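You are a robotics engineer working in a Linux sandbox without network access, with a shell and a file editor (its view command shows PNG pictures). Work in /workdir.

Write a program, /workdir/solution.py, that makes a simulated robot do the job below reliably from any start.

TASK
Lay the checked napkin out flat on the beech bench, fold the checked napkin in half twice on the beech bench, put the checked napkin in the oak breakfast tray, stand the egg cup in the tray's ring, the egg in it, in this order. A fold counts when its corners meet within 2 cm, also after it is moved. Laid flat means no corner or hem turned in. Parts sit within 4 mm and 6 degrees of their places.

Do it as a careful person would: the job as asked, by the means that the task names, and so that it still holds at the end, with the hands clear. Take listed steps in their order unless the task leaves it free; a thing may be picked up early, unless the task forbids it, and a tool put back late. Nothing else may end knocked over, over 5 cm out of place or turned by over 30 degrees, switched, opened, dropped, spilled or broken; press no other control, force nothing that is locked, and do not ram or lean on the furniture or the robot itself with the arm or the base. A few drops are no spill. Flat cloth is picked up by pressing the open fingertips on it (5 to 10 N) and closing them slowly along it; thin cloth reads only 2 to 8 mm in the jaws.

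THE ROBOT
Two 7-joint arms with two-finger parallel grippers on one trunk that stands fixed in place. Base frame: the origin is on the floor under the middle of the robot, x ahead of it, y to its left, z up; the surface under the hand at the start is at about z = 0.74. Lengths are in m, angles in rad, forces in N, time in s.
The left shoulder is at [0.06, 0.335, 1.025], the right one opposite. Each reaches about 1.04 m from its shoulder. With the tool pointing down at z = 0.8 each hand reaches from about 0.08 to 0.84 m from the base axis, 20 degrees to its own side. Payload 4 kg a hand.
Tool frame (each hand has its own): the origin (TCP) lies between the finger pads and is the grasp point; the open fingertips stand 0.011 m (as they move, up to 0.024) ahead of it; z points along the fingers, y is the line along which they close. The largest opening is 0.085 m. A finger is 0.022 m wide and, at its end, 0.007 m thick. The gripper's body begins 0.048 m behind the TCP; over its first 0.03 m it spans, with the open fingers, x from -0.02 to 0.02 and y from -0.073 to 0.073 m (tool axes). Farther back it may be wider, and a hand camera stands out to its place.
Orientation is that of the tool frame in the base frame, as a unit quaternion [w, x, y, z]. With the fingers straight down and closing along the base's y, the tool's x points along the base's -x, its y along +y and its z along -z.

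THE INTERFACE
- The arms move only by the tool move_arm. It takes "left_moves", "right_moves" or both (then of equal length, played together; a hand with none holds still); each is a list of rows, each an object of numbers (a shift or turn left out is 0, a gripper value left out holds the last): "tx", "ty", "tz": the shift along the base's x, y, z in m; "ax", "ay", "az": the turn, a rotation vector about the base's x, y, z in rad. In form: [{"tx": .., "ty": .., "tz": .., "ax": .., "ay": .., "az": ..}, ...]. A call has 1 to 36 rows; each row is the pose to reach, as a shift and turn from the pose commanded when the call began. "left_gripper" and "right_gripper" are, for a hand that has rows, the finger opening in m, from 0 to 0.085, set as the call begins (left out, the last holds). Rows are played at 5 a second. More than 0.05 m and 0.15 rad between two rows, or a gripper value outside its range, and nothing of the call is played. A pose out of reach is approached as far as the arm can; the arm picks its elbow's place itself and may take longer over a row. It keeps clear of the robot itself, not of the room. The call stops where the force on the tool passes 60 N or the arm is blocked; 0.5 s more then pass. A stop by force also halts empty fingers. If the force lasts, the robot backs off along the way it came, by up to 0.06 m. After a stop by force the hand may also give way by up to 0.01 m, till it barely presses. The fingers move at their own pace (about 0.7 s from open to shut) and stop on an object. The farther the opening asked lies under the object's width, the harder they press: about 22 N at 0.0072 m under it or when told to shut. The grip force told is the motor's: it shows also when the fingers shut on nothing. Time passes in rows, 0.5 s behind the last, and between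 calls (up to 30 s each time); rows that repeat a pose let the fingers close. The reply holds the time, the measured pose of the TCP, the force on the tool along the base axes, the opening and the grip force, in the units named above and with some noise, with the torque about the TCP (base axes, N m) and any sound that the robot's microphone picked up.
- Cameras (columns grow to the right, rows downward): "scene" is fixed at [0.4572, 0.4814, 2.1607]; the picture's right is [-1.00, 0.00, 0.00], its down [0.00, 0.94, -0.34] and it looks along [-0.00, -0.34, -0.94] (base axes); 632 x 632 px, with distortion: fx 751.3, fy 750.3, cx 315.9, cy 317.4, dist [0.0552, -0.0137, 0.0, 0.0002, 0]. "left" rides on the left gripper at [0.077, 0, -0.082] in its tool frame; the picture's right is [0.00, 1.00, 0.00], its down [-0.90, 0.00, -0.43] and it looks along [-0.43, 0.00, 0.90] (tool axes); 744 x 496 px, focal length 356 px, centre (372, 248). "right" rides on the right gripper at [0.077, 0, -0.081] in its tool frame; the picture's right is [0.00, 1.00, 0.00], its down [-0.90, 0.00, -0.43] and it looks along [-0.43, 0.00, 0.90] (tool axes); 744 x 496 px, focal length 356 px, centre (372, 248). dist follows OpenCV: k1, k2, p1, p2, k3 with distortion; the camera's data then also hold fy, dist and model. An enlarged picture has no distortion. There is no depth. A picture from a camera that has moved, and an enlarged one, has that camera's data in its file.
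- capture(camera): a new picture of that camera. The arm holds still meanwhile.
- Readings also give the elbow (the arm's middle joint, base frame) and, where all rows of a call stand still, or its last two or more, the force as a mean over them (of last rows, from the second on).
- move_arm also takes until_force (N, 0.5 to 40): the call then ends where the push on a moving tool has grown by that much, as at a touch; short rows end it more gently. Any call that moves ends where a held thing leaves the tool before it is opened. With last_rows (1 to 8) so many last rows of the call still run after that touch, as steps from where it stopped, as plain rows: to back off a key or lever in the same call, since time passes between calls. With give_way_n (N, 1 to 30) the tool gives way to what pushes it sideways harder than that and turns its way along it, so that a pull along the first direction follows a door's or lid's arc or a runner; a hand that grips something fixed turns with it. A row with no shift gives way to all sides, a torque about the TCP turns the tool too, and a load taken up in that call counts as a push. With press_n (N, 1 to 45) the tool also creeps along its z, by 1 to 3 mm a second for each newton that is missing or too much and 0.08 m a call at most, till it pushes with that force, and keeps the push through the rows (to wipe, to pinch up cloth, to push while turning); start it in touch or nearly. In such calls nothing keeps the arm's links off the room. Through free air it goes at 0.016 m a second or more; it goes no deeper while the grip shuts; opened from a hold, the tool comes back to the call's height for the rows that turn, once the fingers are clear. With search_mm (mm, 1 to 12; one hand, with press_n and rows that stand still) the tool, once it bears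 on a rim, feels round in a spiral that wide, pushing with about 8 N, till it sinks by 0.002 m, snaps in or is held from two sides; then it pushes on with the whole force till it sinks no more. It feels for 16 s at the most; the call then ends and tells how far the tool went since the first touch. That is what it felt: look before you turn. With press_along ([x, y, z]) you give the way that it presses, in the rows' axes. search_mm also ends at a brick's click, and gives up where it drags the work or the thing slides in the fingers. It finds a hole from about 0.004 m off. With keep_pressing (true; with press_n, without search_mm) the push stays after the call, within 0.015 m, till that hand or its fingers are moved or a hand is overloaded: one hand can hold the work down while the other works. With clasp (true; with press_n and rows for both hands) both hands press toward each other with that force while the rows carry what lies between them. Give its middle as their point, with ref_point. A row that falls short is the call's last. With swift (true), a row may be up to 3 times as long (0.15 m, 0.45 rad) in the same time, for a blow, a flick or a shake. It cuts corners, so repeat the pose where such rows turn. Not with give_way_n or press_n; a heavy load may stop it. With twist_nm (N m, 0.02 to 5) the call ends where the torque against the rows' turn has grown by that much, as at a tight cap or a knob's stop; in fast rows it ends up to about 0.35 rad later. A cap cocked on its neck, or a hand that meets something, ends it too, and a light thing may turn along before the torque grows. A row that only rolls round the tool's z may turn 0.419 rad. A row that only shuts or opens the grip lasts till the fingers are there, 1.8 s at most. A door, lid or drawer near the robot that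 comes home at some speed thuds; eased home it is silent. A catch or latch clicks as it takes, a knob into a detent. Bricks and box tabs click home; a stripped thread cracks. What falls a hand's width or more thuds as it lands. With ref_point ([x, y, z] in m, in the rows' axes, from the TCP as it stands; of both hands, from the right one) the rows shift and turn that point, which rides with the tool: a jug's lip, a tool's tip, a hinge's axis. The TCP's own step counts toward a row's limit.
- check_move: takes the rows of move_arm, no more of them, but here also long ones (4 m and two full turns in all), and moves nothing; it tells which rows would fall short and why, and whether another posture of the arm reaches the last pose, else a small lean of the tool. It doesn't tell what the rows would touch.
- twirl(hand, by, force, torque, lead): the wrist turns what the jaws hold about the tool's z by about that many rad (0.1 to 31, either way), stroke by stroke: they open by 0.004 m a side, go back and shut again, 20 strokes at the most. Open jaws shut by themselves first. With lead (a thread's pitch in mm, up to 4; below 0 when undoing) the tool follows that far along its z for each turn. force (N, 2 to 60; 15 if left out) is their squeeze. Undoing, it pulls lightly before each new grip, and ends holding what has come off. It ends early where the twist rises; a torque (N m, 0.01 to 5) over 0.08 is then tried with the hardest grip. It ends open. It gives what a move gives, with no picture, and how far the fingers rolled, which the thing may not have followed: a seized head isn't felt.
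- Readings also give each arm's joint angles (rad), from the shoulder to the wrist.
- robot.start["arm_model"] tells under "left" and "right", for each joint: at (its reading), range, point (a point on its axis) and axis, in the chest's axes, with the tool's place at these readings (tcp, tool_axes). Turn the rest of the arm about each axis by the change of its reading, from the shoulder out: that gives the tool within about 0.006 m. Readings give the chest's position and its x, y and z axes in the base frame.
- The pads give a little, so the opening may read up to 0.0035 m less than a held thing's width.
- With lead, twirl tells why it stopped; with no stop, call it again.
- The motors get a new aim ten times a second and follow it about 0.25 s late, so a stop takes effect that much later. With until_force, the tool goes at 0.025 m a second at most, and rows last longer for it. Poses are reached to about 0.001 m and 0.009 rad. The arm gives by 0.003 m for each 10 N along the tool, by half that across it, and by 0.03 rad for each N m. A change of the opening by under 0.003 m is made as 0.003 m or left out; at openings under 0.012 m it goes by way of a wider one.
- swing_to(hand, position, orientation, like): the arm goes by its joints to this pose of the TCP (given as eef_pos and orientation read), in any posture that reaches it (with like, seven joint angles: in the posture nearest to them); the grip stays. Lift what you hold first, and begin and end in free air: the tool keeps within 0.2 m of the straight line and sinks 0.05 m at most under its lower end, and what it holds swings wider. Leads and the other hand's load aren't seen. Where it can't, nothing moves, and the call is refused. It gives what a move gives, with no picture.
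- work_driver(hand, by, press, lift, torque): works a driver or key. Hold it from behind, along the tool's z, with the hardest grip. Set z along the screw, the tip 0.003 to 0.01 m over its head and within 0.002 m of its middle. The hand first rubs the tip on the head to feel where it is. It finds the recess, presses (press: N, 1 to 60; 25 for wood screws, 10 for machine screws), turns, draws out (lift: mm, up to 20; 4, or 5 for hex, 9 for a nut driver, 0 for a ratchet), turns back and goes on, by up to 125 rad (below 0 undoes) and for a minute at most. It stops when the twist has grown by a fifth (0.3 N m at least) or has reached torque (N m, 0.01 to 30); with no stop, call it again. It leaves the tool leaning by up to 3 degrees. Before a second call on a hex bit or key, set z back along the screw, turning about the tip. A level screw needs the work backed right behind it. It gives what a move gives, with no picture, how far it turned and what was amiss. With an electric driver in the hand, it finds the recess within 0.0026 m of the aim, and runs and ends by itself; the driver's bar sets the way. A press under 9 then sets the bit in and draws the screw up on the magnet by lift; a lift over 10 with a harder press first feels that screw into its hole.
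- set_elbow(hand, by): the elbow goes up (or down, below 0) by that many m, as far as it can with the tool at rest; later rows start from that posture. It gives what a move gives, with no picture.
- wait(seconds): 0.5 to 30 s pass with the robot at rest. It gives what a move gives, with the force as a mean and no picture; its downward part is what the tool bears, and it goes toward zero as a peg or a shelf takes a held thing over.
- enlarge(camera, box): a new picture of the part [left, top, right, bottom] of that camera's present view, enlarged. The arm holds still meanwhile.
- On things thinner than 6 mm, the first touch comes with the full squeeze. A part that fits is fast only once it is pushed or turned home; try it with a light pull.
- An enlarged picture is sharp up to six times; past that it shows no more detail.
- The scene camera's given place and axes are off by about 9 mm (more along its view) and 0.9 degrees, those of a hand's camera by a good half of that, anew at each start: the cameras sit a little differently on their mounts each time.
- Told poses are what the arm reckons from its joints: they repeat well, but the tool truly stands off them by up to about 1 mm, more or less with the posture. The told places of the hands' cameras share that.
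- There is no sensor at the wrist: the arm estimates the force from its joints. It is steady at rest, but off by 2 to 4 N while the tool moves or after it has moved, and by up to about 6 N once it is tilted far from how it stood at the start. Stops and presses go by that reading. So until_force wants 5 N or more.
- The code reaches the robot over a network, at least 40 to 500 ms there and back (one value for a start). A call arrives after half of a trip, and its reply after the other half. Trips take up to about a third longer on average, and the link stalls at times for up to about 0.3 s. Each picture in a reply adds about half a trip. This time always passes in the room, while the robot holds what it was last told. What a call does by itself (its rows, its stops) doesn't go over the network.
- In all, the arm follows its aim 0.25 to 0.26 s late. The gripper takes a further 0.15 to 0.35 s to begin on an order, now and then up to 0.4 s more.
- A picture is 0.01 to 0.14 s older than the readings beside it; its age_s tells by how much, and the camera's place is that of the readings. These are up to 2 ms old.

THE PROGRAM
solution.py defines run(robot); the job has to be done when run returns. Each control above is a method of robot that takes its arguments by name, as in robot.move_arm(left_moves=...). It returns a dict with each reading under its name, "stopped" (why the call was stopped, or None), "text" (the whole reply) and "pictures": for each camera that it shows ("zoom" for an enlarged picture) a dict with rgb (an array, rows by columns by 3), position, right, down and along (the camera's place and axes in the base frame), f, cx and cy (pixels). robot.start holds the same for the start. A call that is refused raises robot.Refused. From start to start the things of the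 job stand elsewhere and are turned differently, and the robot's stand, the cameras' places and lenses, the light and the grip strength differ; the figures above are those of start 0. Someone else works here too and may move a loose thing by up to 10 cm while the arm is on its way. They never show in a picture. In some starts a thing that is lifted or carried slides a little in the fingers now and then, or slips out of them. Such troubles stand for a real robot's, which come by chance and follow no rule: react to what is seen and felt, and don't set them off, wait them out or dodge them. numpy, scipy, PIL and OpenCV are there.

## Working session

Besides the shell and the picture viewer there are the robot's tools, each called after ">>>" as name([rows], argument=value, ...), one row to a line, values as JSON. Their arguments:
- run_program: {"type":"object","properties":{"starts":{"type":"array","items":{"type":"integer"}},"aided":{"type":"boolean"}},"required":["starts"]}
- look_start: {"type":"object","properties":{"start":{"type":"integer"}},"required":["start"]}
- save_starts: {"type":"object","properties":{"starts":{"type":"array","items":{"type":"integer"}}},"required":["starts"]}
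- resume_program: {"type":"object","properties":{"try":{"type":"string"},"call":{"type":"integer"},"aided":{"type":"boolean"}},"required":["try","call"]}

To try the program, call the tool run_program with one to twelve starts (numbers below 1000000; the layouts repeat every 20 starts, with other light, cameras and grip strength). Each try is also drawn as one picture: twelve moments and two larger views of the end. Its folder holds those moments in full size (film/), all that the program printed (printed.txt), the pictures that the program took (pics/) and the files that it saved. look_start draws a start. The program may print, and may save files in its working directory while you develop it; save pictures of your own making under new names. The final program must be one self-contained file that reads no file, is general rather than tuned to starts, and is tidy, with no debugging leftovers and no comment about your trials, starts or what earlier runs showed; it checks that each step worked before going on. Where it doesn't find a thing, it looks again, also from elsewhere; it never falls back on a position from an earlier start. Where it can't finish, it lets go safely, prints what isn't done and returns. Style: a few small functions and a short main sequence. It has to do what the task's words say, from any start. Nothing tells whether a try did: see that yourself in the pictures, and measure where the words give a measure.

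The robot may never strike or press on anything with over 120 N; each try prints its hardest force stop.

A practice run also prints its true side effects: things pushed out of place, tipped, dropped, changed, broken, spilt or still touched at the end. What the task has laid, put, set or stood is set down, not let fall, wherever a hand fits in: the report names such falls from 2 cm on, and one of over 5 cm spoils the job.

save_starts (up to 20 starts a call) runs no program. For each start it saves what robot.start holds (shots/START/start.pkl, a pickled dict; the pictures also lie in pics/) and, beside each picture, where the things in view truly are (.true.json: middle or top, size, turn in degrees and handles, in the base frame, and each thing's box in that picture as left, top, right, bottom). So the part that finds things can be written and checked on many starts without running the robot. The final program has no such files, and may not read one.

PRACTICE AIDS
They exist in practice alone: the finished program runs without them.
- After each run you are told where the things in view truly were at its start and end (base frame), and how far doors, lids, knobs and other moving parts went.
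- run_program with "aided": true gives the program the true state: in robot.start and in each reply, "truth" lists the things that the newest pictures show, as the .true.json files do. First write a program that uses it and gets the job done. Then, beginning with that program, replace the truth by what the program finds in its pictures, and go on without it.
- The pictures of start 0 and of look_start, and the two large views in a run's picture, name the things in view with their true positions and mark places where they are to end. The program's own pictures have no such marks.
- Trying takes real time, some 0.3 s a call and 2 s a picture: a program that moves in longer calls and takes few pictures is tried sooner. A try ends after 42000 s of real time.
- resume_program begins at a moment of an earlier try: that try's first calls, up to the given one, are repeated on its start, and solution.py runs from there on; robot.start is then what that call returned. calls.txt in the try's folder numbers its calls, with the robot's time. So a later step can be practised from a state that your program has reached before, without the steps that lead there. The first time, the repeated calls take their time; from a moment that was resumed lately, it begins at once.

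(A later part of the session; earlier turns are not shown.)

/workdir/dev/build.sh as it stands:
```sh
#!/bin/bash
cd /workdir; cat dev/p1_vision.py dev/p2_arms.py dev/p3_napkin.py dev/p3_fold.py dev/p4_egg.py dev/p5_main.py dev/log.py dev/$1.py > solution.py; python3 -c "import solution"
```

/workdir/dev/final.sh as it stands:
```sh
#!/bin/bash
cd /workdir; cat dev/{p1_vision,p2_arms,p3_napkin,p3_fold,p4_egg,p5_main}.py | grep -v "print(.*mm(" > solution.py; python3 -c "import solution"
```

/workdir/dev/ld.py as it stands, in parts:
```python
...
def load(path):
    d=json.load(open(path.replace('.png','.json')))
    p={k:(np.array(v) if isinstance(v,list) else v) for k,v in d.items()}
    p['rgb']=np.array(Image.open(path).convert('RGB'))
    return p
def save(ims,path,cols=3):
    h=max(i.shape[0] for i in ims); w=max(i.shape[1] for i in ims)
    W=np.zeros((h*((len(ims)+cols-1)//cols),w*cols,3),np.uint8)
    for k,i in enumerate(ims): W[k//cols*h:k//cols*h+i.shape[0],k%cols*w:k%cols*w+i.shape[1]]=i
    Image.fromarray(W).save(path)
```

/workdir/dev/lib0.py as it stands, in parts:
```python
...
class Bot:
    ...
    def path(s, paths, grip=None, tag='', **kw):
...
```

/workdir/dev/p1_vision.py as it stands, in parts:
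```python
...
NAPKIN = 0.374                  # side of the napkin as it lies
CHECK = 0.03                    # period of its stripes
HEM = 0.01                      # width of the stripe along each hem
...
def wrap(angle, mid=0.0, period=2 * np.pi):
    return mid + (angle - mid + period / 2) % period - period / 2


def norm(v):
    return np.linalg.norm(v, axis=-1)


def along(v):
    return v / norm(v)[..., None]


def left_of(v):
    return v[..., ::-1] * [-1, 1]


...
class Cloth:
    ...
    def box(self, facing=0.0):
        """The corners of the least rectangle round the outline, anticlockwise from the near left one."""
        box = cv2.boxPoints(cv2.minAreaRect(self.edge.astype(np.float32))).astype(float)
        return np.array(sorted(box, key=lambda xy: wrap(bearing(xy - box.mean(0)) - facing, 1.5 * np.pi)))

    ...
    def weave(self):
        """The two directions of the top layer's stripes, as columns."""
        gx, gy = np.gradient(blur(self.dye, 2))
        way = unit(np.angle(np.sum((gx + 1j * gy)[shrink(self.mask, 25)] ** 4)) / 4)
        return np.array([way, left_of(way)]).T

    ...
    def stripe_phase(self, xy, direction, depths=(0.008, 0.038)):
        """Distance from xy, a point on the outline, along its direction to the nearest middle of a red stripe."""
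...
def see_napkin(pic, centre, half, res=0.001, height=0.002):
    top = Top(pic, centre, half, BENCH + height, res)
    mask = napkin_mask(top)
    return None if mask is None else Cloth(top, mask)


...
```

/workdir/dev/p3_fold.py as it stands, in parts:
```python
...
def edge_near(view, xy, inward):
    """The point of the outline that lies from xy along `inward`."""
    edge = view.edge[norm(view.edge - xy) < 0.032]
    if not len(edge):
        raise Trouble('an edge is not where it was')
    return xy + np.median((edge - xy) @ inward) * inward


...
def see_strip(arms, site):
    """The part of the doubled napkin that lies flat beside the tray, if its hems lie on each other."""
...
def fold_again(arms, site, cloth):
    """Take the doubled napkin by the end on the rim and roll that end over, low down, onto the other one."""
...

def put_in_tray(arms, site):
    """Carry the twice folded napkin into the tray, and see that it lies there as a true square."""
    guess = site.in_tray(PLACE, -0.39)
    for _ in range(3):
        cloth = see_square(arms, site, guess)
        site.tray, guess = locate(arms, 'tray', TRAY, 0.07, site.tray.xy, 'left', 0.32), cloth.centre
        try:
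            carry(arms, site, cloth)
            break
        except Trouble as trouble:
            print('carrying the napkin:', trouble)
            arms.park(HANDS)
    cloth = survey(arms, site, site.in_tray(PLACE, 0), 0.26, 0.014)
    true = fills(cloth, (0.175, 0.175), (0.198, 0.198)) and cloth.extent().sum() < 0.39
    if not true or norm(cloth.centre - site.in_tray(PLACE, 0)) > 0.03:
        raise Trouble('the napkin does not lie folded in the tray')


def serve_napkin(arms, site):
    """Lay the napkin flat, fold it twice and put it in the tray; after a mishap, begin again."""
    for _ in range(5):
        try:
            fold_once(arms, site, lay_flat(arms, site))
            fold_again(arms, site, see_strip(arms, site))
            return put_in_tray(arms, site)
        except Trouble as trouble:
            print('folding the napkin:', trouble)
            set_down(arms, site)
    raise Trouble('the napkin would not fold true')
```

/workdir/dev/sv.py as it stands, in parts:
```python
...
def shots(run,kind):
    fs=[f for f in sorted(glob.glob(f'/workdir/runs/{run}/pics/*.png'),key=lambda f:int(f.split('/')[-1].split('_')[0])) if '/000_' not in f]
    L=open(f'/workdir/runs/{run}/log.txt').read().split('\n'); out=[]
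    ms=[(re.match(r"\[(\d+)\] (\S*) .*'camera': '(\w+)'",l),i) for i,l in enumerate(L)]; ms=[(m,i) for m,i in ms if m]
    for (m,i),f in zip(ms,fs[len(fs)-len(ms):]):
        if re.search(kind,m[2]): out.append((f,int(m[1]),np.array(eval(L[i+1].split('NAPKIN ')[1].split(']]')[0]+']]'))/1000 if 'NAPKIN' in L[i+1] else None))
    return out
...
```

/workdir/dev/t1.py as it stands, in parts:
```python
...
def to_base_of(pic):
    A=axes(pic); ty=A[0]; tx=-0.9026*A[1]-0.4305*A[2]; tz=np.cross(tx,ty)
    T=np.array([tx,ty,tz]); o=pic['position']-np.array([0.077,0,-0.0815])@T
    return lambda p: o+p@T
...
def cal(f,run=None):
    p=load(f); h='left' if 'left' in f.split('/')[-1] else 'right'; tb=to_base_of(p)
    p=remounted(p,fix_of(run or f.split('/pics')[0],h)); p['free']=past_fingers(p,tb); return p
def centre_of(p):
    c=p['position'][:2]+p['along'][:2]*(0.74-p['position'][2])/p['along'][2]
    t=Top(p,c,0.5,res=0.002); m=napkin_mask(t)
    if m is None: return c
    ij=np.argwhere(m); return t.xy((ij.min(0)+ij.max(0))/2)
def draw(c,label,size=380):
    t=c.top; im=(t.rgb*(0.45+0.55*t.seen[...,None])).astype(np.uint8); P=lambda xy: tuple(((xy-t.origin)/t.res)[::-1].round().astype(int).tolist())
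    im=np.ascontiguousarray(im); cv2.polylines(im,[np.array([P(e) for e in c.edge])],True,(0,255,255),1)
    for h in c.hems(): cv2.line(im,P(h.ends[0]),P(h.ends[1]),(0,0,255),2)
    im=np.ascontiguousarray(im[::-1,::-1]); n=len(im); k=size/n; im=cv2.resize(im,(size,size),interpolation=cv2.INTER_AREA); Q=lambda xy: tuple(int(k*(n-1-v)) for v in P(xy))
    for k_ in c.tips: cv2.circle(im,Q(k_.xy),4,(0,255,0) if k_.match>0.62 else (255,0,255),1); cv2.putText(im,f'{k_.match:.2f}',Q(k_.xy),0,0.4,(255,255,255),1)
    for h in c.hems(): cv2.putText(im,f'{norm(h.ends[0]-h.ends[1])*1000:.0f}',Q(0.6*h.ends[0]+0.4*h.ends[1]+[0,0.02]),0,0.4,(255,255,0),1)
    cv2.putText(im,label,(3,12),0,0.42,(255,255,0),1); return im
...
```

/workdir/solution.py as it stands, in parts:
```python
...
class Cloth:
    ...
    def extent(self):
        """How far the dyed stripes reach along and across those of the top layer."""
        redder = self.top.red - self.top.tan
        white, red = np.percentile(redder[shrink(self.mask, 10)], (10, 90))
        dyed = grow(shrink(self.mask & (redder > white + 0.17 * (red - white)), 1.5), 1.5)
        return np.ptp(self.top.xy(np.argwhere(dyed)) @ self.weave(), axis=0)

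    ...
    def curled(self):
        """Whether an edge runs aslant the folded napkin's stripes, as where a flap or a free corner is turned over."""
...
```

View /tmp/a.png

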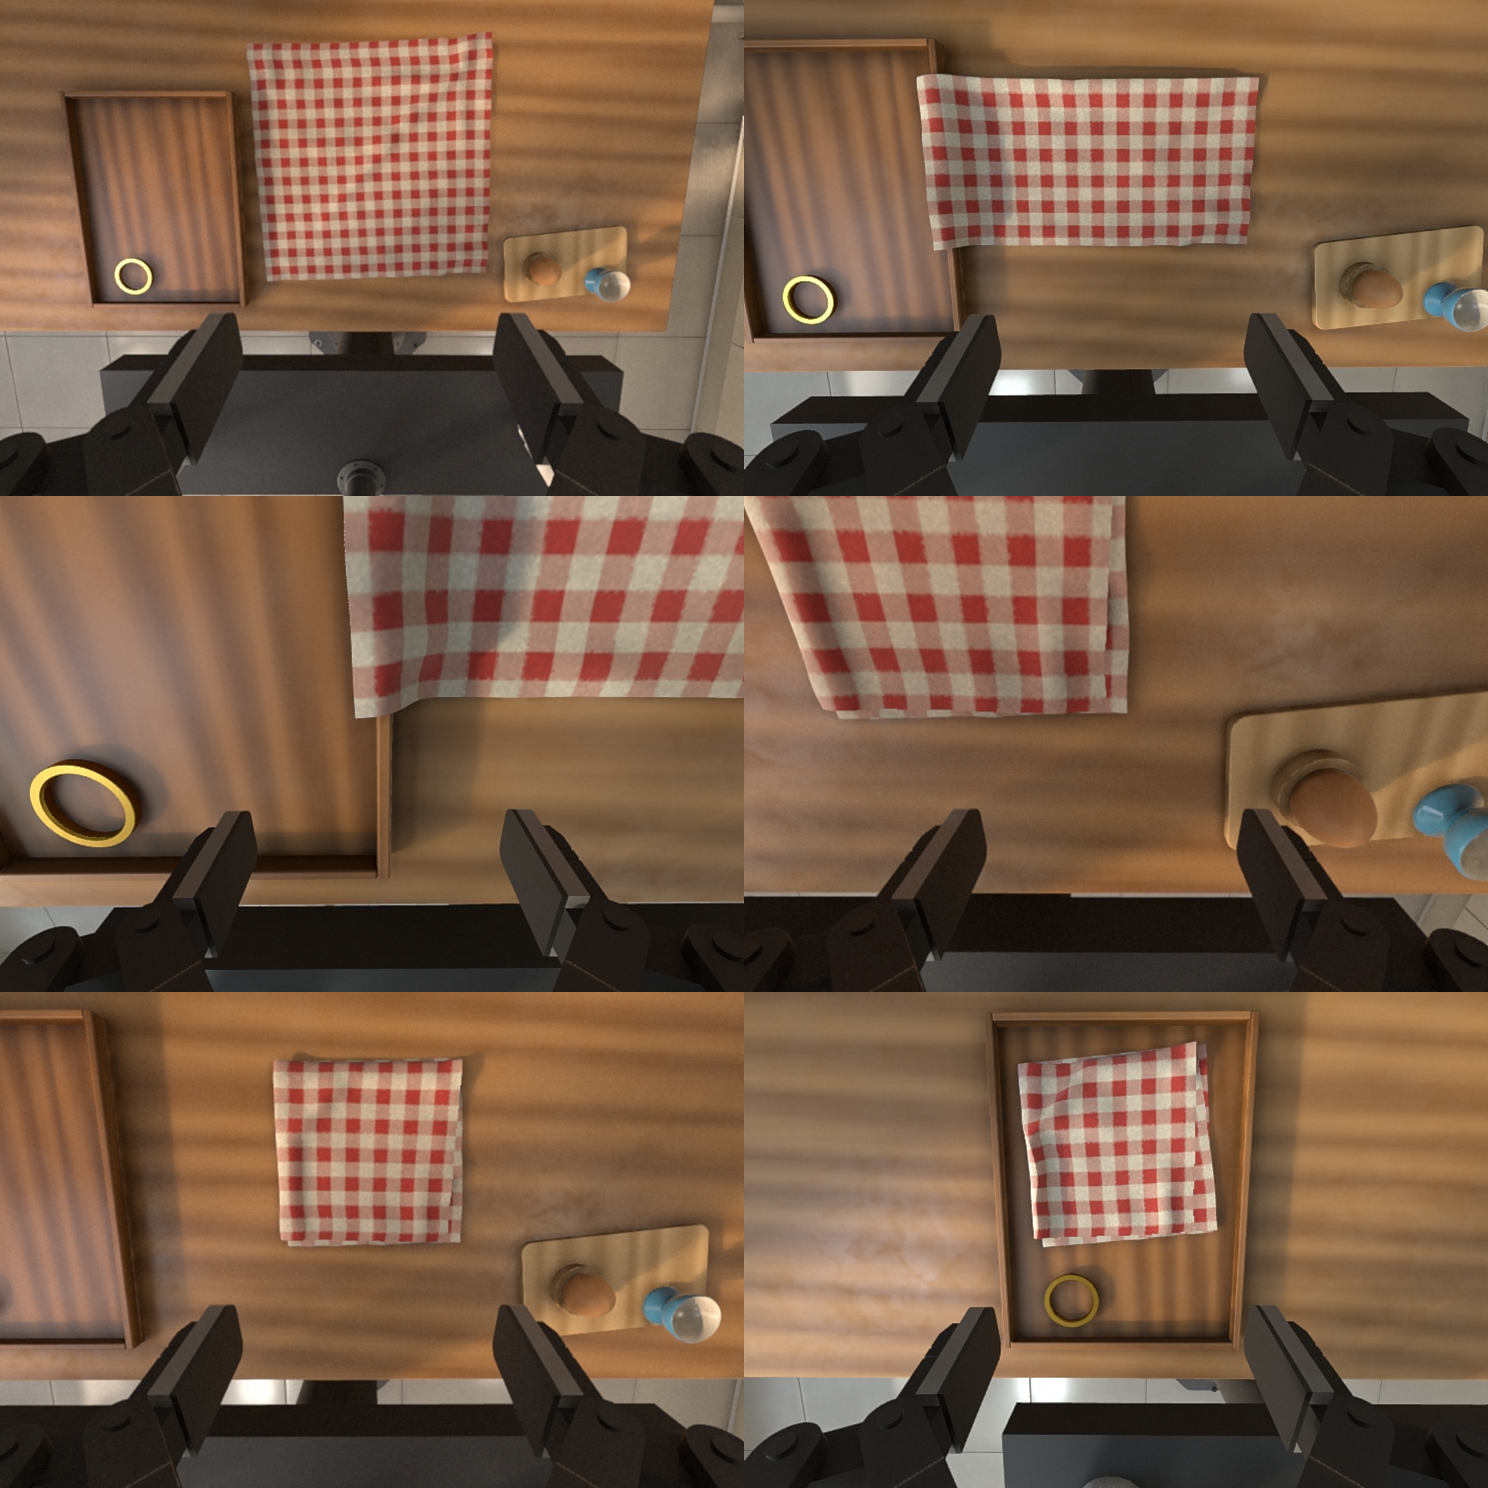

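```bash
cd /workdir/dev; cat sv.py | head -30; cat > t30.py <<'EOF'
import sys; sys.path.insert(0,'/workdir/dev')
from sv import *
from multiprocessing import Pool
def one(run):
    out=[]
    for f,n,K in shots(run,'survey'):
        if K is None or norm(K[:,None]-K).max()>0.08: continue
        p=cal(f); tray=K[:,2].min()>0.745; c=see_napkin(p,centre_of(p),0.2,height=0.014 if tray else 0.008)
        if not c or c.area>0.3*NAPKIN**2 or c.area<0.2*NAPKIN**2: continue
        nl,nr,fr,fl=c.box(); way=along(nr-nl); W=c.weave().T; w=W[np.argmax(abs(W@way))]; way=w*np.sign(w@way)
        xy=nr+0.035*left_of(way); e=c.edge[norm(c.edge-xy)<0.032]; xy=nr+np.median((e-xy)@way)*way
        lag=wrap(-c.stripe_phase(xy-(HEM+2.25*CHECK)*way,way,(0.015,0.055)),0.011,CHECK)
        out.append(f"{run} {n} {'T' if tray else 'B'} lag {lag*1000:.0f} true y {((K[:,1]-K[:,1].min())*1000).round().astype(int)} z {(K[:,2]*1000).round().astype(int)-740} max {norm(K[:,None]-K).max()*1000:.0f}")
    return out
if __name__=='__main__':
    for o in Pool(6).map(one,[r.split('/')[-1] for r in sys.argv[1:]]): 
        if o: print(*o,sep='\n')
EOF
time python3 t30.py ../runs/254_* ../runs/24[5-9]_* 2>&1 | tail -80
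```

```text
"""sv.py cols half kind runs... : draw the pictures taken by function `kind` in these runs"""
import sys,re; sys.path.insert(0,'/workdir/dev')
from t1 import *
def shots(run,kind):
    fs=[f for f in sorted(glob.glob(f'/workdir/runs/{run}/pics/*.png'),key=lambda f:int(f.split('/')[-1].split('_')[0])) if '/000_' not in f]
    L=open(f'/workdir/runs/{run}/log.txt').read().split('\n'); out=[]
    ms=[(re.match(r"\[(\d+)\] (\S*) .*'camera': '(\w+)'",l),i) for i,l in enumerate(L)]; ms=[(m,i) for m,i in ms if m]
    for (m,i),f in zip(ms,fs[len(fs)-len(ms):]):
        if re.search(kind,m[2]): out.append((f,int(m[1]),np.array(eval(L[i+1].split('NAPKIN ')[1].split(']]')[0]+']]'))/1000 if 'NAPKIN' in L[i+1] else None))
    return out
if __name__=='__main__':
    cols,half,kind=int(sys.argv[1]),float(sys.argv[2]),sys.argv[3]; ims=[]; sl=eval('slice(%s)'%os.environ.get('N','99')); SZ=int(os.environ.get('SZ',300))
    for run in sys.argv[4:]:
        for f,n,K in shots(run,kind)[sl]:
            if 'scene' in f: continue
            p=cal(f); c=see_napkin(p,centre_of(p),half)
            if not c: continue
            im=draw(c,f"{run.replace('_start','s')} [{n}] {f[-12:-4]}",SZ)
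            if K is not None:
                for j,k in enumerate(K): cv2.putText(im,str(j),tuple(int(SZ*(1-v/(2*half)))+d for v,d in zip((k[:2]-c.top.origin)[::-1],(-3,4))),0,0.4,(0,255,0),1)
            ims.append(im)
    save(ims,'/tmp/a.png',cols)
254_start188 108 B lag 1 true y [6 0 8 5] z [ 2  2 14  1] max 16
254_start188 126 T lag 1 true y [4 0 9 3] z [ 8  9 20  7] max 15
254_start189 254 B lag -3 true y [ 9 14  0  0] z [ 2  1 12  1] max 21
254_start189 272 T lag -3 true y [2 4 0 0] z [ 7  7 16  8] max 12
254_start190 156 B lag 14 true y [0 6 4 2] z [8 2 1 9] max 9
254_start190 173 T lag 15 true y [0 3 2 2] z [13  8  7 13] max 6
254_start191 139 B lag 1 true y [6 0 2 5] z [1 2 3 1] max 6
254_start191 156 T lag -0 true y [4 0 2 2] z [7 8 9 7] max 5
254_start192 101 B lag 10 true y [10  7  0 14] z [1 2 4 4] max 14
254_start192 118 T lag 20 true y [ 6  3  0 25] z [ 7  8 10 10] max 25
254_start193 92 B lag 3 true y [10  0  3 10] z [2 1 5 1] max 10
254_start193 108 T lag 2 true y [6 0 3 4] z [ 7  8 10  7] max 6
254_start194 101 B lag -3 true y [7 1 0 5] z [2 3 8 1] max 9
254_start194 118 T lag -1 true y [3 0 1 0] z [ 8  9 14  7] max 7
254_start196 156 B lag 15 true y [ 7 12 16  0] z [16  1  2  2] max 17
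254_start196 172 T lag 15 true y [4 1 6 0] z [16  7  8 10] max 10
254_start199 199 B lag 13 true y [2 0 6 9] z [12  2  2  1] max 13
254_start199 216 T lag 14 true y [2 2 0 1] z [16  9  8  7] max 11
real	0m5.249s
user	0m8.975s
sys	0m0.849s
```

```bash
cd /workdir/dev; cp p3_fold.py p3_fold_v4.py; python3 - <<'EOF'
s=open('p3_fold.py').read()
def sub(a,b):
    global s
    assert s.count(a)==1,a
    s=s.replace(a,b)
sub('''def put_in_tray(arms, site):
    """Carry the twice folded napkin into the tray, and see that it lies there as a true square."""
''','''def end_phase(cloth):
    """How far the top layer's stripes lie back from the right edge, compared with those behind a white hem."""
    near_left, near_right, _, _ = cloth.box()
    way = max((sign * w for w in cloth.weave().T for sign in (1, -1)), key=lambda w: w @ (near_right - near_left))
    end = edge_near(cloth, near_right + 0.035 * left_of(way), -way)
    return -cloth.stripe_phase(end - (HEM + 2.25 * CHECK) * way, way, (-0.02, 0.02))


def top_lag(square, strip):
    """How far the top layer ends short of the others; its hem has the other colour than the strip's right end."""
    return wrap(end_phase(square) - (1 + round(end_phase(strip) / (CHECK / 2) - 0.15)) * CHECK / 2, 0.009, CHECK)


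def put_in_tray(arms, site, strip):
    """Carry the twice folded napkin into the tray, and see that it lies there as a true square."""
''')
sub("cloth.extent().sum() < 0.39\n","cloth.extent().sum() < 0.39 and top_lag(cloth, strip) < 0.016\n")
sub('''            fold_again(arms, site, see_strip(arms, site))
            return put_in_tray(arms, site)''','''            strip = see_strip(arms, site)
            fold_again(arms, site, strip)
            return put_in_tray(arms, site, strip)''')
open('p3_fold.py','w').write(s)
EOF
./final.sh; cat > t31.py <<'EOF'
import sys; sys.path.insert(0,'/workdir/dev'); sys.path.insert(0,'/workdir')
from sv import *
import solution as S
from multiprocessing import Pool
def one(run):
    out=[]; strip=None
    for f,n,K in shots(run,'survey|see_strip'):
        if K is None: continue
        D=np.sort(norm(K[:,None]-K)[np.triu_indices(4,1)])
        if D[1]>0.05: continue
        p=cal(f); tray=K[:,2].min()>0.745
        if D[-1]>0.3:
            strip=see_napkin(p,centre_of(p),0.25,height=0.005); continue
        c=see_napkin(p,centre_of(p),0.2,height=0.014 if tray else 0.008)
        if not c or not strip or c.area>0.3*NAPKIN**2 or c.area<0.2*NAPKIN**2 or not tray: continue
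        out.append(f"{run} {n} strip {S.end_phase(strip)*1000:.0f} lag {S.top_lag(c,strip)*1000:.0f} true y {((K[:,1]-K[:,1].min())*1000).round().astype(int)} max {norm(K[:,None]-K).max()*1000:.0f}")
    return out
if __name__=='__main__':
    for o in Pool(6).map(one,[r.split('/')[-1] for r in sys.argv[1:] if os.path.exists(r+'/log.txt')]): 
        if o: print(*o,sep='\n')
EOF
time python3 t31.py ../runs/254_* ../runs/2[2-4][0-9]_* 2>&1 | tail -60
```

```text
254_start188 126 strip 8 lag 16 true y [4 0 9 3] max 15
254_start189 272 strip 10 lag -3 true y [2 4 0 0] max 12
254_start190 173 strip -2 lag -0 true y [0 3 2 2] max 6
254_start191 156 strip 11 lag -0 true y [4 0 2 2] max 5
254_start192 118 strip 12 lag 20 true y [ 6  3  0 25] max 25
254_start193 108 strip 9 lag 17 true y [6 0 3 4] max 6
254_start194 118 strip 10 lag 14 true y [3 0 1 0] max 7
254_start196 172 strip -4 lag -0 true y [4 1 6 0] max 10
254_start199 216 strip -2 lag -1 true y [2 2 0 1] max 11
real	0m5.607s
user	0m9.736s
sys	0m0.845s
```

```bash
cd /workdir/dev; sed -i 's|(CHECK / 2) - 0.15))|(CHECK / 2) + 0.3))|; s|top_lag(cloth, strip) < 0.016|top_lag(cloth, strip) < 0.017|' p3_fold.py; ./final.sh; python3 t31.py ../runs/254_*; cd ..; python3 - <<'EOF'
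import ast,re
s=open('solution.py').read(); t=ast.parse(s)
names=[n.name for n in ast.walk(t) if isinstance(n,(ast.FunctionDef,ast.ClassDef))]+[x.id for n in t.body if isinstance(n,ast.Assign) for x in n.targets if isinstance(x,ast.Name)]
print([n for n in names if len(re.findall(r'\b'+n+r'\b',s))<2])
EOF
cp solution.py dev/final_1.py
```

```text
254_start188 126 strip 8 lag 1 true y [4 0 9 3] max 15
254_start189 272 strip 10 lag -3 true y [2 4 0 0] max 12
254_start190 173 strip -2 lag -0 true y [0 3 2 2] max 6
254_start191 156 strip 11 lag -0 true y [4 0 2 2] max 5
254_start192 118 strip 12 lag 20 true y [ 6  3  0 25] max 25
254_start193 108 strip 9 lag 2 true y [6 0 3 4] max 6
254_start194 118 strip 10 lag -1 true y [3 0 1 0] max 7
254_start196 172 strip -4 lag -0 true y [4 1 6 0] max 10
254_start199 216 strip -2 lag -1 true y [2 2 0 1] max 11
[]
```

>>> run_program(starts=[200,201,202,203,204,205,206,207,208,209,210,211], aided=false)

```text
start 200: the program ran to its end; ended at 798 s after 354 calls; force stops 0; side effects: none; picture: runs/255_start200/film.png
truly, at the start (base frame, m): checked napkin middle [0.657, -0.38, 0.758], its own corners [[0.707, -0.352, 0.74], [0.75, -0.432, 0.742], [0.629, -0.442, 0.74], [0.566, -0.247, 0.741]], 27% lying open; beech bench top [0.685, 0.14, 0.74], turned -90.0 degrees; oak breakfast tray top [0.543, 0.32, 0.746], turned -90.0 degrees; egg cup middle [0.405, -0.385, 0.771], turned 0.0 degrees; boiled egg middle [0.405, -0.295, 0.777], turned 0.0 degrees; egg board middle [0.405, -0.34, 0.752], turned 0.0 degrees; oak breakfast tray middle [0.505, 0.32, 0.751], turned -90.0 degrees
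truly, at the end (base frame, m): checked napkin middle [0.533, 0.319, 0.748], its own corners [[0.447, 0.233, 0.748], [0.441, 0.228, 0.747], [0.444, 0.237, 0.752], [0.442, 0.232, 0.747]], 26% lying open; beech bench top [0.685, 0.14, 0.74], turned -90.0 degrees; oak breakfast tray top [0.543, 0.32, 0.746], turned -90.0 degrees; egg cup middle [0.389, 0.376, 0.767], turned 45.0 degrees; boiled egg middle [0.388, 0.376, 0.794], turned 69.0 degrees; egg board middle [0.405, -0.339, 0.752], turned 0.0 degrees; oak breakfast tray middle [0.505, 0.32, 0.751], turned -90.0 degrees
spreading the napkin: stopped in row 3 (left hand): the held thing left the tool; the commanded pose is now the measured one

start 201: the program ran to its end; ended at 340 s after 173 calls; force stops 0; side effects: none; picture: runs/255_start201/film.png
truly, at the start (base frame, m): checked napkin middle [0.663, -0.199, 0.757], its own corners [[0.692, -0.161, 0.741], [0.765, -0.232, 0.741], [0.7, -0.305, 0.741], [0.517, -0.113, 0.741]], 31% lying open; beech bench top [0.685, 0.24, 0.74], turned -90.0 degrees; oak breakfast tray top [0.543, 0.42, 0.746], turned -90.0 degrees; egg cup middle [0.369, -0.265, 0.771], turned -38.0 degrees; boiled egg middle [0.369, -0.183, 0.777], turned 56.0 degrees; oak breakfast tray middle [0.505, 0.42, 0.751], turned -90.0 degrees; egg board middle [0.415, -0.24, 0.752], turned 0.0 degrees
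truly, at the end (base frame, m): checked napkin middle [0.54, 0.419, 0.748], its own corners [[0.456, 0.328, 0.747], [0.448, 0.328, 0.748], [0.448, 0.329, 0.749], [0.457, 0.327, 0.747]], 26% lying open; beech bench top [0.685, 0.24, 0.74], turned -90.0 degrees; oak breakfast tray top [0.543, 0.418, 0.746], turned -90.0 degrees; egg cup middle [0.387, 0.472, 0.767], turned 46.0 degrees; boiled egg middle [0.387, 0.472, 0.793], turned 138.0 degrees; oak breakfast tray middle [0.505, 0.418, 0.751], turned -90.0 degrees; egg board middle [0.415, -0.24, 0.752], turned 0.0 degrees
placing the egg cup: the egg cup is not between the fingers
placing the egg cup: the egg cup is not between the fingers

start 202: the program ran to its end; ended at 598 s after 263 calls; force stops 0; side effects: none; picture: runs/255_start202/film.png
truly, at the start (base frame, m): checked napkin middle [0.558, -0.334, 0.759], its own corners [[0.585, -0.296, 0.741], [0.645, -0.387, 0.741], [0.528, -0.406, 0.741], [0.434, -0.224, 0.741]], 27% lying open; beech bench top [0.585, 0.19, 0.74], turned -90.0 degrees; oak breakfast tray top [0.443, 0.37, 0.746], turned -90.0 degrees; egg cup middle [0.307, -0.345, 0.771], turned 163.0 degrees; boiled egg middle [0.314, -0.263, 0.777], turned 2.0 degrees; egg board middle [0.315, -0.308, 0.752], turned 2.0 degrees; oak breakfast tray middle [0.405, 0.37, 0.751], turned -90.0 degrees
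truly, at the end (base frame, m): checked napkin middle [0.442, 0.368, 0.748], its own corners [[0.35, 0.28, 0.749], [0.351, 0.275, 0.749], [0.354, 0.279, 0.747], [0.356, 0.275, 0.747]], 26% lying open; beech bench top [0.585, 0.19, 0.74], turned -90.0 degrees; oak breakfast tray top [0.443, 0.368, 0.746], turned -90.0 degrees; egg cup middle [0.286, 0.424, 0.767], turned 160.0 degrees; boiled egg middle [0.286, 0.424, 0.794], turned 35.0 degrees; oak breakfast tray middle [0.405, 0.368, 0.751], turned -90.0 degrees; egg board middle [0.314, -0.309, 0.752], turned 2.0 degrees
placing the egg cup: stopped in row 4 (left hand): the held thing left the tool; the commanded pose is now the measured one

start 203: the program ran to its end; ended at 1261 s after 539 calls; force stops 0; side effects: none; picture: runs/255_start203/film.png
truly, at the start (base frame, m): checked napkin middle [0.678, -0.306, 0.758], its own corners [[0.712, -0.262, 0.74], [0.785, -0.334, 0.745], [0.676, -0.399, 0.741], [0.541, -0.22, 0.741]], 28% lying open; beech bench top [0.685, 0.19, 0.74], turned -90.0 degrees; oak breakfast tray top [0.543, 0.37, 0.746], turned -90.0 degrees; egg cup middle [0.37, -0.343, 0.771], turned -147.0 degrees; boiled egg middle [0.401, -0.243, 0.777], turned 5.0 degrees; egg board middle [0.405, -0.288, 0.752], turned 5.0 degrees; oak breakfast tray middle [0.505, 0.37, 0.751], turned -90.0 degrees
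truly, at the end (base frame, m): checked napkin middle [0.541, 0.367, 0.749], its own corners [[0.451, 0.274, 0.75], [0.45, 0.279, 0.749], [0.453, 0.281, 0.747], [0.46, 0.282, 0.757]], 25% lying open; beech bench top [0.685, 0.19, 0.74], turned -90.0 degrees; oak breakfast tray top [0.543, 0.368, 0.746], turned -90.0 degrees; egg cup middle [0.387, 0.422, 0.767], turned -67.0 degrees; boiled egg middle [0.387, 0.421, 0.794], turned 80.0 degrees; oak breakfast tray middle [0.505, 0.368, 0.751], turned -90.0 degrees; egg board middle [0.405, -0.288, 0.752], turned 5.0 degrees
folding the napkin: the napkin does not lie folded in the tray
spreading the napkin: the napkin slipped

start 204: the program ran to its end; ended at 559 s after 236 calls; force stops 0; side effects: none; picture: runs/255_start204/film.png
truly, at the start (base frame, m): checked napkin middle [0.65, -0.148, 0.761], its own corners [[0.682, -0.119, 0.741], [0.749, -0.198, 0.747], [0.635, -0.221, 0.764], [0.526, -0.049, 0.743]], 21% lying open; beech bench top [0.685, 0.29, 0.74], turned -90.0 degrees; oak breakfast tray top [0.543, 0.47, 0.746], turned -90.0 degrees; egg cup middle [0.408, -0.234, 0.771], turned -5.0 degrees; boiled egg middle [0.366, -0.156, 0.777], turned -52.0 degrees; egg board middle [0.411, -0.189, 0.752], turned -5.0 degrees; oak breakfast tray middle [0.505, 0.47, 0.751], turned -90.0 degrees
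truly, at the end (base frame, m): checked napkin middle [0.54, 0.47, 0.748], its own corners [[0.45, 0.38, 0.748], [0.451, 0.383, 0.748], [0.451, 0.385, 0.747], [0.452, 0.38, 0.753]], 26% lying open; beech bench top [0.685, 0.29, 0.74], turned -90.0 degrees; oak breakfast tray top [0.543, 0.47, 0.746], turned -90.0 degrees; egg cup middle [0.387, 0.527, 0.767], turned 76.0 degrees; boiled egg middle [0.387, 0.526, 0.793], turned 31.0 degrees; oak breakfast tray middle [0.505, 0.47, 0.751], turned -90.0 degrees; egg board middle [0.411, -0.189, 0.752], turned -5.0 degrees

start 205: the program ran to its end; ended at 1600 s after 703 calls; force stops 0; side effects: none; picture: runs/255_start205/film.png
truly, at the start (base frame, m): checked napkin middle [0.669, -0.277, 0.758], its own corners [[0.713, -0.241, 0.741], [0.757, -0.342, 0.742], [0.645, -0.369, 0.741], [0.58, -0.162, 0.741]], 27% lying open; beech bench top [0.685, 0.19, 0.74], turned -90.0 degrees; oak breakfast tray top [0.543, 0.37, 0.746], turned -90.0 degrees; egg cup middle [0.398, -0.35, 0.771], turned -8.0 degrees; boiled egg middle [0.411, -0.261, 0.777], turned -8.0 degrees; egg board middle [0.404, -0.305, 0.752], turned -8.0 degrees; oak breakfast tray middle [0.505, 0.37, 0.751], turned -90.0 degrees
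truly, at the end (base frame, m): checked napkin middle [0.543, 0.368, 0.749], its own corners [[0.456, 0.271, 0.756], [0.455, 0.273, 0.747], [0.455, 0.274, 0.747], [0.464, 0.291, 0.762]], 26% lying open; beech bench top [0.685, 0.19, 0.74], turned -90.0 degrees; oak breakfast tray top [0.543, 0.367, 0.746], turned -90.0 degrees; egg cup middle [0.386, 0.421, 0.767], turned 69.0 degrees; boiled egg middle [0.386, 0.42, 0.794], turned 66.0 degrees; oak breakfast tray middle [0.505, 0.367, 0.751], turned -90.0 degrees; egg board middle [0.403, -0.306, 0.752], turned -8.0 degrees
folding the napkin: the napkin does not lie folded in the tray
folding the napkin: the napkin does not lie folded in the tray
placing the egg cup: the egg cup is not between the fingers

start 206: the program ran to its end; ended at 1482 s after 661 calls; force stops 0; side effects: none; picture: runs/255_start206/film.png
truly, at the start (base frame, m): checked napkin middle [0.569, -0.203, 0.758], its own corners [[0.611, -0.163, 0.741], [0.642, -0.275, 0.743], [0.555, -0.325, 0.741], [0.473, -0.061, 0.741]], 26% lying open; beech bench top [0.585, 0.24, 0.74], turned -90.0 degrees; oak breakfast tray top [0.443, 0.42, 0.746], turned -90.0 degrees; egg cup middle [0.315, -0.285, 0.771], turned 0.0 degrees; boiled egg middle [0.315, -0.195, 0.777], turned 0.0 degrees; egg board middle [0.315, -0.24, 0.752], turned 0.0 degrees; oak breakfast tray middle [0.405, 0.42, 0.751], turned -90.0 degrees
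truly, at the end (base frame, m): checked napkin middle [0.44, 0.421, 0.749], its own corners [[0.353, 0.332, 0.748], [0.348, 0.33, 0.748], [0.35, 0.332, 0.752], [0.355, 0.332, 0.747]], 27% lying open; beech bench top [0.585, 0.24, 0.74], turned -90.0 degrees; oak breakfast tray top [0.443, 0.42, 0.746], turned -90.0 degrees; egg cup middle [0.287, 0.475, 0.767], turned 105.0 degrees; boiled egg middle [0.287, 0.475, 0.794], turned 102.0 degrees; oak breakfast tray middle [0.405, 0.42, 0.751], turned -90.0 degrees; egg board middle [0.315, -0.24, 0.752], turned 0.0 degrees
folding the napkin: the napkin does not lie folded in the tray
spreading the napkin: the napkin slipped
folding the napkin: the end of the napkin does not jut over the rim
spreading the napkin: stopped in row 3 (left hand): the held thing left the tool; the commanded pose is now the measured one

start 207: the program ran to its end; ended at 401 s after 161 calls; force stops 0; side effects: none; picture: runs/255_start207/film.png
truly, at the start (base frame, m): checked napkin middle [0.586, -0.203, 0.758], its own corners [[0.624, -0.159, 0.741], [0.69, -0.226, 0.741], [0.589, -0.291, 0.74], [0.45, -0.105, 0.741]], 28% lying open; beech bench top [0.585, 0.24, 0.74], turned -90.0 degrees; oak breakfast tray top [0.443, 0.42, 0.746], turned -90.0 degrees; egg cup middle [0.288, -0.276, 0.771], turned 8.0 degrees; boiled egg middle [0.275, -0.187, 0.777], turned 8.0 degrees; egg board middle [0.282, -0.232, 0.752], turned 8.0 degrees; oak breakfast tray middle [0.405, 0.42, 0.751], turned -90.0 degrees
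truly, at the end (base frame, m): checked napkin middle [0.44, 0.419, 0.748], its own corners [[0.356, 0.328, 0.747], [0.349, 0.326, 0.748], [0.351, 0.328, 0.749], [0.357, 0.327, 0.747]], 26% lying open; beech bench top [0.585, 0.24, 0.74], turned -90.0 degrees; oak breakfast tray top [0.443, 0.42, 0.746], turned -90.0 degrees; egg cup middle [0.287, 0.473, 0.767], turned 108.0 degrees; boiled egg middle [0.286, 0.473, 0.793], turned 108.0 degrees; oak breakfast tray middle [0.405, 0.42, 0.751], turned -90.0 degrees; egg board middle [0.282, -0.231, 0.752], turned 8.0 degrees

start 208: the program ran to its end; ended at 2438 s after 947 calls; force stops 0; side effects: none; picture: runs/255_start208/film.png
truly, at the start (base frame, m): checked napkin middle [0.577, -0.284, 0.756], its own corners [[0.608, -0.243, 0.741], [0.689, -0.317, 0.741], [0.556, -0.353, 0.741], [0.442, -0.19, 0.741]], 31% lying open; beech bench top [0.585, 0.19, 0.74], turned -90.0 degrees; oak breakfast tray top [0.443, 0.37, 0.746], turned -90.0 degrees; egg cup middle [0.281, -0.337, 0.771], turned -2.0 degrees; boiled egg middle [0.285, -0.247, 0.777], turned -2.0 degrees; oak breakfast tray middle [0.405, 0.37, 0.751], turned -90.0 degrees; egg board middle [0.283, -0.292, 0.752], turned -2.0 degrees
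truly, at the end (base frame, m): checked napkin middle [0.437, 0.079, 0.743], its own corners [[0.359, 0.213, 0.765], [0.347, -0.101, 0.741], [0.349, -0.103, 0.741], [0.361, 0.212, 0.762]], 45% lying open; beech bench top [0.585, 0.19, 0.74], turned -90.0 degrees; oak breakfast tray top [0.443, 0.369, 0.746], turned -90.0 degrees; egg cup middle [0.281, -0.337, 0.771], turned -2.0 degrees; boiled egg middle [0.285, -0.247, 0.777], turned -2.0 degrees; oak breakfast tray middle [0.405, 0.369, 0.751], turned -90.0 degrees; egg board middle [0.283, -0.292, 0.752], turned -2.0 degrees
spreading the napkin: stopped in row 1 (right hand): the held thing left the tool; the commanded pose is now the measured one
folding the napkin: the second fold is not true
folding the napkin: the end of the napkin is not in the jaws
folding the napkin: the napkin would not lie flat
folding the napkin: the napkin would not lie flat
folding the napkin: the napkin would not lie flat
Stopped, as the napkin would not fold true. Not done: the napkin folded in the tray, the egg cup in its ring, the egg in the cup.

start 209: the program ran to its end; ended at 2447 s after 994 calls; force stops 0; side effects: none; picture: runs/255_start209/film.png
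truly, at the start (base frame, m): checked napkin middle [0.645, -0.366, 0.758], its own corners [[0.687, -0.33, 0.741], [0.738, -0.405, 0.743], [0.624, -0.445, 0.74], [0.543, -0.239, 0.741]], 31% lying open; beech bench top [0.635, 0.09, 0.74], turned -90.0 degrees; oak breakfast tray top [0.493, 0.27, 0.746], turned -90.0 degrees; egg cup middle [0.345, -0.441, 0.771], turned 4.0 degrees; boiled egg middle [0.344, -0.361, 0.777], turned -2.0 degrees; egg board middle [0.343, -0.406, 0.752], turned -2.0 degrees; oak breakfast tray middle [0.455, 0.27, 0.751], turned -90.0 degrees
truly, at the end (base frame, m): checked napkin middle [0.602, -0.175, 0.744], its own corners [[0.611, 0.079, 0.746], [0.42, -0.213, 0.741], [0.689, -0.435, 0.749], [0.521, -0.129, 0.748]], 61% lying open; beech bench top [0.635, 0.09, 0.74], turned -90.0 degrees; oak breakfast tray top [0.493, 0.267, 0.746], turned -90.0 degrees; egg cup middle [0.345, -0.441, 0.771], turned 4.0 degrees; boiled egg middle [0.344, -0.361, 0.777], turned -2.0 degrees; egg board middle [0.343, -0.406, 0.752], turned -2.0 degrees; oak breakfast tray middle [0.455, 0.267, 0.751], turned -90.0 degrees
folding the napkin: the napkin does not lie folded in the tray
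folding the napkin: the napkin does not lie folded in the tray
folding the napkin: the end of the napkin does not jut over the rim
spreading the napkin: stopped in row 3 (right hand): the held thing left the tool; the commanded pose is now the measured one
folding the napkin: the napkin would not lie flat
folding the napkin: the napkin would not lie flat
Stopped, as the napkin would not fold true. Not done: the napkin folded in the tray, the egg cup in its ring, the egg in the cup.

start 210: the program ran to its end; ended at 296 s after 153 calls; force stops 0; side effects: none; picture: runs/255_start210/film.png
truly, at the start (base frame, m): checked napkin middle [0.693, -0.319, 0.762], its own corners [[0.745, -0.259, 0.745], [0.805, -0.333, 0.743], [0.678, -0.414, 0.741], [0.536, -0.248, 0.741]], 26% lying open; beech bench top [0.685, 0.19, 0.74], turned -90.0 degrees; oak breakfast tray top [0.543, 0.37, 0.746], turned -90.0 degrees; egg cup middle [0.38, -0.311, 0.771], turned 113.0 degrees; boiled egg middle [0.396, -0.23, 0.777], turned 7.0 degrees; oak breakfast tray middle [0.505, 0.37, 0.751], turned -90.0 degrees; egg board middle [0.401, -0.275, 0.752], turned 7.0 degrees
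truly, at the end (base frame, m): checked napkin middle [0.543, 0.37, 0.748], its own corners [[0.458, 0.282, 0.749], [0.454, 0.276, 0.749], [0.456, 0.277, 0.75], [0.458, 0.277, 0.747]], 26% lying open; beech bench top [0.685, 0.19, 0.74], turned -90.0 degrees; oak breakfast tray top [0.543, 0.37, 0.746], turned -90.0 degrees; egg cup middle [0.388, 0.425, 0.767], turned -169.0 degrees; boiled egg middle [0.387, 0.425, 0.794], turned 82.0 degrees; oak breakfast tray middle [0.505, 0.37, 0.751], turned -90.0 degrees; egg board middle [0.401, -0.274, 0.752], turned 7.0 degrees

start 211: the program ran to its end; ended at 350 s after 156 calls; force stops 0; side effects: none; picture: runs/255_start211/film.png
truly, at the start (base frame, m): checked napkin middle [0.641, -0.427, 0.76], its own corners [[0.67, -0.37, 0.741], [0.747, -0.454, 0.744], [0.675, -0.529, 0.741], [0.521, -0.322, 0.741]], 27% lying open; beech bench top [0.635, 0.09, 0.74], turned -90.0 degrees; oak breakfast tray top [0.493, 0.27, 0.746], turned -90.0 degrees; egg cup middle [0.316, -0.439, 0.771], turned -135.0 degrees; boiled egg middle [0.358, -0.34, 0.777], turned 4.0 degrees; egg board middle [0.361, -0.385, 0.752], turned 4.0 degrees; oak breakfast tray middle [0.455, 0.27, 0.751], turned -90.0 degrees
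truly, at the end (base frame, m): checked napkin middle [0.494, 0.271, 0.748], its own corners [[0.409, 0.184, 0.748], [0.405, 0.178, 0.749], [0.407, 0.178, 0.75], [0.408, 0.18, 0.747]], 26% lying open; beech bench top [0.635, 0.09, 0.74], turned -90.0 degrees; oak breakfast tray top [0.493, 0.27, 0.746], turned -90.0 degrees; egg cup middle [0.338, 0.326, 0.767], turned -100.0 degrees; boiled egg middle [0.337, 0.327, 0.793], turned 39.0 degrees; egg board middle [0.362, -0.387, 0.752], turned 4.0 degrees; oak breakfast tray middle [0.455, 0.27, 0.751], turned -90.0 degrees
```

```bash
cd /workdir/runs; head -30 255_start203/calls.txt | cut -c1-200; ls 255_start203; cd ../dev; cat > t32.py <<'EOF'
"""classify all survey-like pictures of unaided runs"""
import sys; sys.path.insert(0,'/workdir/dev'); sys.path.insert(0,'/workdir')
from t1 import *
import solution as S, json
from multiprocessing import Pool
def one(f):
    j=json.load(open(f[:-4]+'.json')); z=j['position'][2]
    if z<1.05: return None
    p=cal(f); c=see_napkin(p,centre_of(p),0.3)
    if not c: return (f,z,0,0,0,0)
    return (f,z,c.area/NAPKIN**2,c.centre[0],c.centre[1],c.whole)
if __name__=='__main__':
    for r in sys.argv[1:]:
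        fs=[f for f in sorted(glob.glob(r+'/pics/*.png'),key=lambda f:int(f.split('/')[-1].split('_')[0])) if '/000_' not in f]
        out=[o for o in Pool(8).map(one,fs) if o]
        pickle.dump(out,open('/tmp/'+r.split('/')[-1]+'.pk','wb'))
        print(r,' '.join(f"{o[0].split('/')[-1][:-4].replace('_left','l').replace('_right','r')}:{o[1]:.2f}/{o[2]:.2f}" for o in out))
EOF
nproc; time python3 t32.py ../runs/255_start203
```

```text
1 6.3 s move_arm
2 6.3 s capture
3 9.2 s move_arm
4 9.3 s capture
5 11.4 s move_arm
6 11.4 s capture
7 15.0 s move_arm
8 17.3 s move_arm
9 18.1 s move_arm
10 19.4 s move_arm
11 20.8 s move_arm
12 22.1 s move_arm
13 23.5 s move_arm
14 24.6 s move_arm
15 30.8 s move_arm
16 36.1 s move_arm
17 40.3 s move_arm
18 43.8 s move_arm
19 44.0 s capture
20 47.7 s move_arm
21 49.2 s move_arm
22 50.5 s move_arm
23 51.9 s move_arm
24 53.2 s move_arm
25 54.8 s move_arm
26 56.7 s move_arm
27 60.4 s move_arm
28 65.3 s move_arm
29 66.7 s move_arm
30 68.6 s move_arm
calls.txt
film
film.png
pics
printed.txt
solution.py
2
../runs/255_start203 003l:1.30/0.00 005r:1.30/0.14 008r:1.32/0.29 026l:1.18/0.44 044l:1.32/0.62 065l:1.32/0.97 074l:1.32/0.99 086l:1.32/0.68 088r:1.34/0.76 104l:1.18/0.50 112l:1.18/0.34 120l:1.18/0.54 135l:1.32/0.63 153l:1.32/0.92 171l:1.32/0.97 179l:1.32/0.99 181l:1.18/0.67 202l:1.16/0.54 219r:1.12/0.26 222l:1.18/0.18 237l:1.12/0.27 246r:1.33/0.00 248l:1.34/0.27 269l:1.32/0.18 284l:1.18/0.18 290l:1.18/0.13 299l:1.32/0.23 301r:1.35/0.21 315l:1.18/0.32 322l:1.18/0.35 328l:1.18/0.34 342l:1.32/0.45 356l:1.18/0.46 363l:1.18/0.43 369l:1.18/0.44 383l:1.32/0.52 397l:1.18/0.28 403l:1.18/0.34 410l:1.18/0.27 423l:1.32/0.52 440l:1.32/0.79 457l:1.32/0.81 473l:1.32/0.97 483l:1.32/0.98 490l:1.32/0.99 492l:1.18/0.71 511l:1.16/0.54 527r:1.12/0.26 530l:1.18/0.17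 545l:1.12/0.27 547l:1.30/0.26 549r:1.30/0.00 551l:1.10/0.27 553r:1.10/0.00 574r:1.10/0.00
real	0m7.764s
user	0m12.140s
sys	0m1.167s
```

```bash
cd /workdir/dev; cat > t33.py <<'EOF'
import sys; sys.path.insert(0,'/workdir/dev'); sys.path.insert(0,'/workdir')
from t1 import *
import solution as S, json
from multiprocessing import Pool
def one(r):
    fs=[f for f in sorted(glob.glob(r+'/pics/*.png'),key=lambda f:int(f.split('/')[-1].split('_')[0])) if '/000_' not in f]
    out=[];strip=None
    for f in fs:
        j=json.load(open(f[:-4]+'.json')); z=j['position'][2]
        if abs(z-1.16)<0.006:
            p=cal(f); strip=see_napkin(p,centre_of(p),0.25,height=0.005)
        elif abs(z-1.12)<0.006 and strip:
            p=cal(f); tray=j['position'][1]>0.2; c=see_napkin(p,centre_of(p),0.13,height=0.014 if tray else 0.008)
            if not c: continue
            name=r[-3:]+' '+f.split('/')[-1][:-4]
            out.append((f"{name} {'T' if tray else 'B'} strip {S.end_phase(strip)*1000:.0f} lag {S.top_lag(c,strip)*1000:.0f} ext {(c.extent()*1000).round()} fill {c.area/c.extent().prod():.2f} curl {c.curled()}", draw(c,name,300) if tray else None))
    return out
if __name__=='__main__':
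    ims=[]
    for o in Pool(2).map(one,sys.argv[1:]):
        for t,im in o:
            print(t)
            if im is not None: ims.append(im)
    save(ims,'/tmp/a.png',6)
EOF
time python3 t33.py ../runs/255_*
```

```text
200 329_right B strip 8 lag 7 ext [189. 189.] fill 1.00 curl False
200 346_left T strip 8 lag 5 ext [190. 190.] fill 0.97 curl False
201 111_left B strip 10 lag -1 ext [189. 186.] fill 1.00 curl False
201 131_left T strip 10 lag -1 ext [192. 185.] fill 0.99 curl False
202 220_right B strip -0 lag 0 ext [191. 194.] fill 0.95 curl False
202 238_left T strip -0 lag -0 ext [190. 191.] fill 0.97 curl False
203 219_right B strip -5 lag 5 ext [191. 193.] fill 0.95 curl False
203 237_left T strip -5 lag 22 ext [207. 207.] fill 0.83 curl False
203 527_right B strip -3 lag 6 ext [187. 195.] fill 0.96 curl False
203 545_left T strip -3 lag 5 ext [187. 194.] fill 0.97 curl False
204 205_left B strip -6 lag -1 ext [190. 191.] fill 0.96 curl False
204 223_left T strip -6 lag -1 ext [192. 192.] fill 0.96 curl False
205 168_right B strip -3 lag -0 ext [192. 191.] fill 0.96 curl False
205 187_left T strip -3 lag 19 ext [203. 206.] fill 0.87 curl False
205 450_right B strip -3 lag 7 ext [189. 192.] fill 0.96 curl False
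205 468_left T strip -3 lag 5 ext [212. 213.] fill 0.82 curl False
205 688_right B strip -3 lag 1 ext [189. 192.] fill 0.97 curl False
205 706_left T strip -3 lag 15 ext [192. 193.] fill 0.94 curl False
206 197_left B strip -4 lag -0 ext [198. 192.] fill 0.92 curl False
206 216_left T strip -4 lag -1 ext [196. 194.] fill 0.93 curl False
206 651_left B strip 10 lag -1 ext [187. 189.] fill 0.99 curl False
206 668_left T strip 10 lag -1 ext [189. 186.] fill 1.00 curl False
207 120_left B strip 9 lag 0 ext [191. 187.] fill 1.00 curl False
207 140_left T strip 9 lag -0 ext [191. 187.] fill 0.99 curl False
209 293_right B strip 12 lag -0 ext [188. 187.] fill 1.01 curl False
209 311_left T strip 12 lag 21 ext [220. 208.] fill 0.82 curl False
209 669_right B strip -0 lag -0 ext [193. 195.] fill 0.95 curl False
209 686_left T strip -0 lag 0 ext [196. 208.] fill 0.90 curl False
210 107_right B strip 9 lag -1 ext [185. 187.] fill 1.01 curl False
210 127_left T strip 9 lag -1 ext [188. 190.] fill 0.99 curl False
211 114_right B strip 8 lag -1 ext [189. 190.] fill 0.98 curl False
211 133_left T strip 8 lag -1 ext [189. 188.] fill 0.99 curl False
real	0m11.246s
user	0m16.070s
sys	0m0.844s
```

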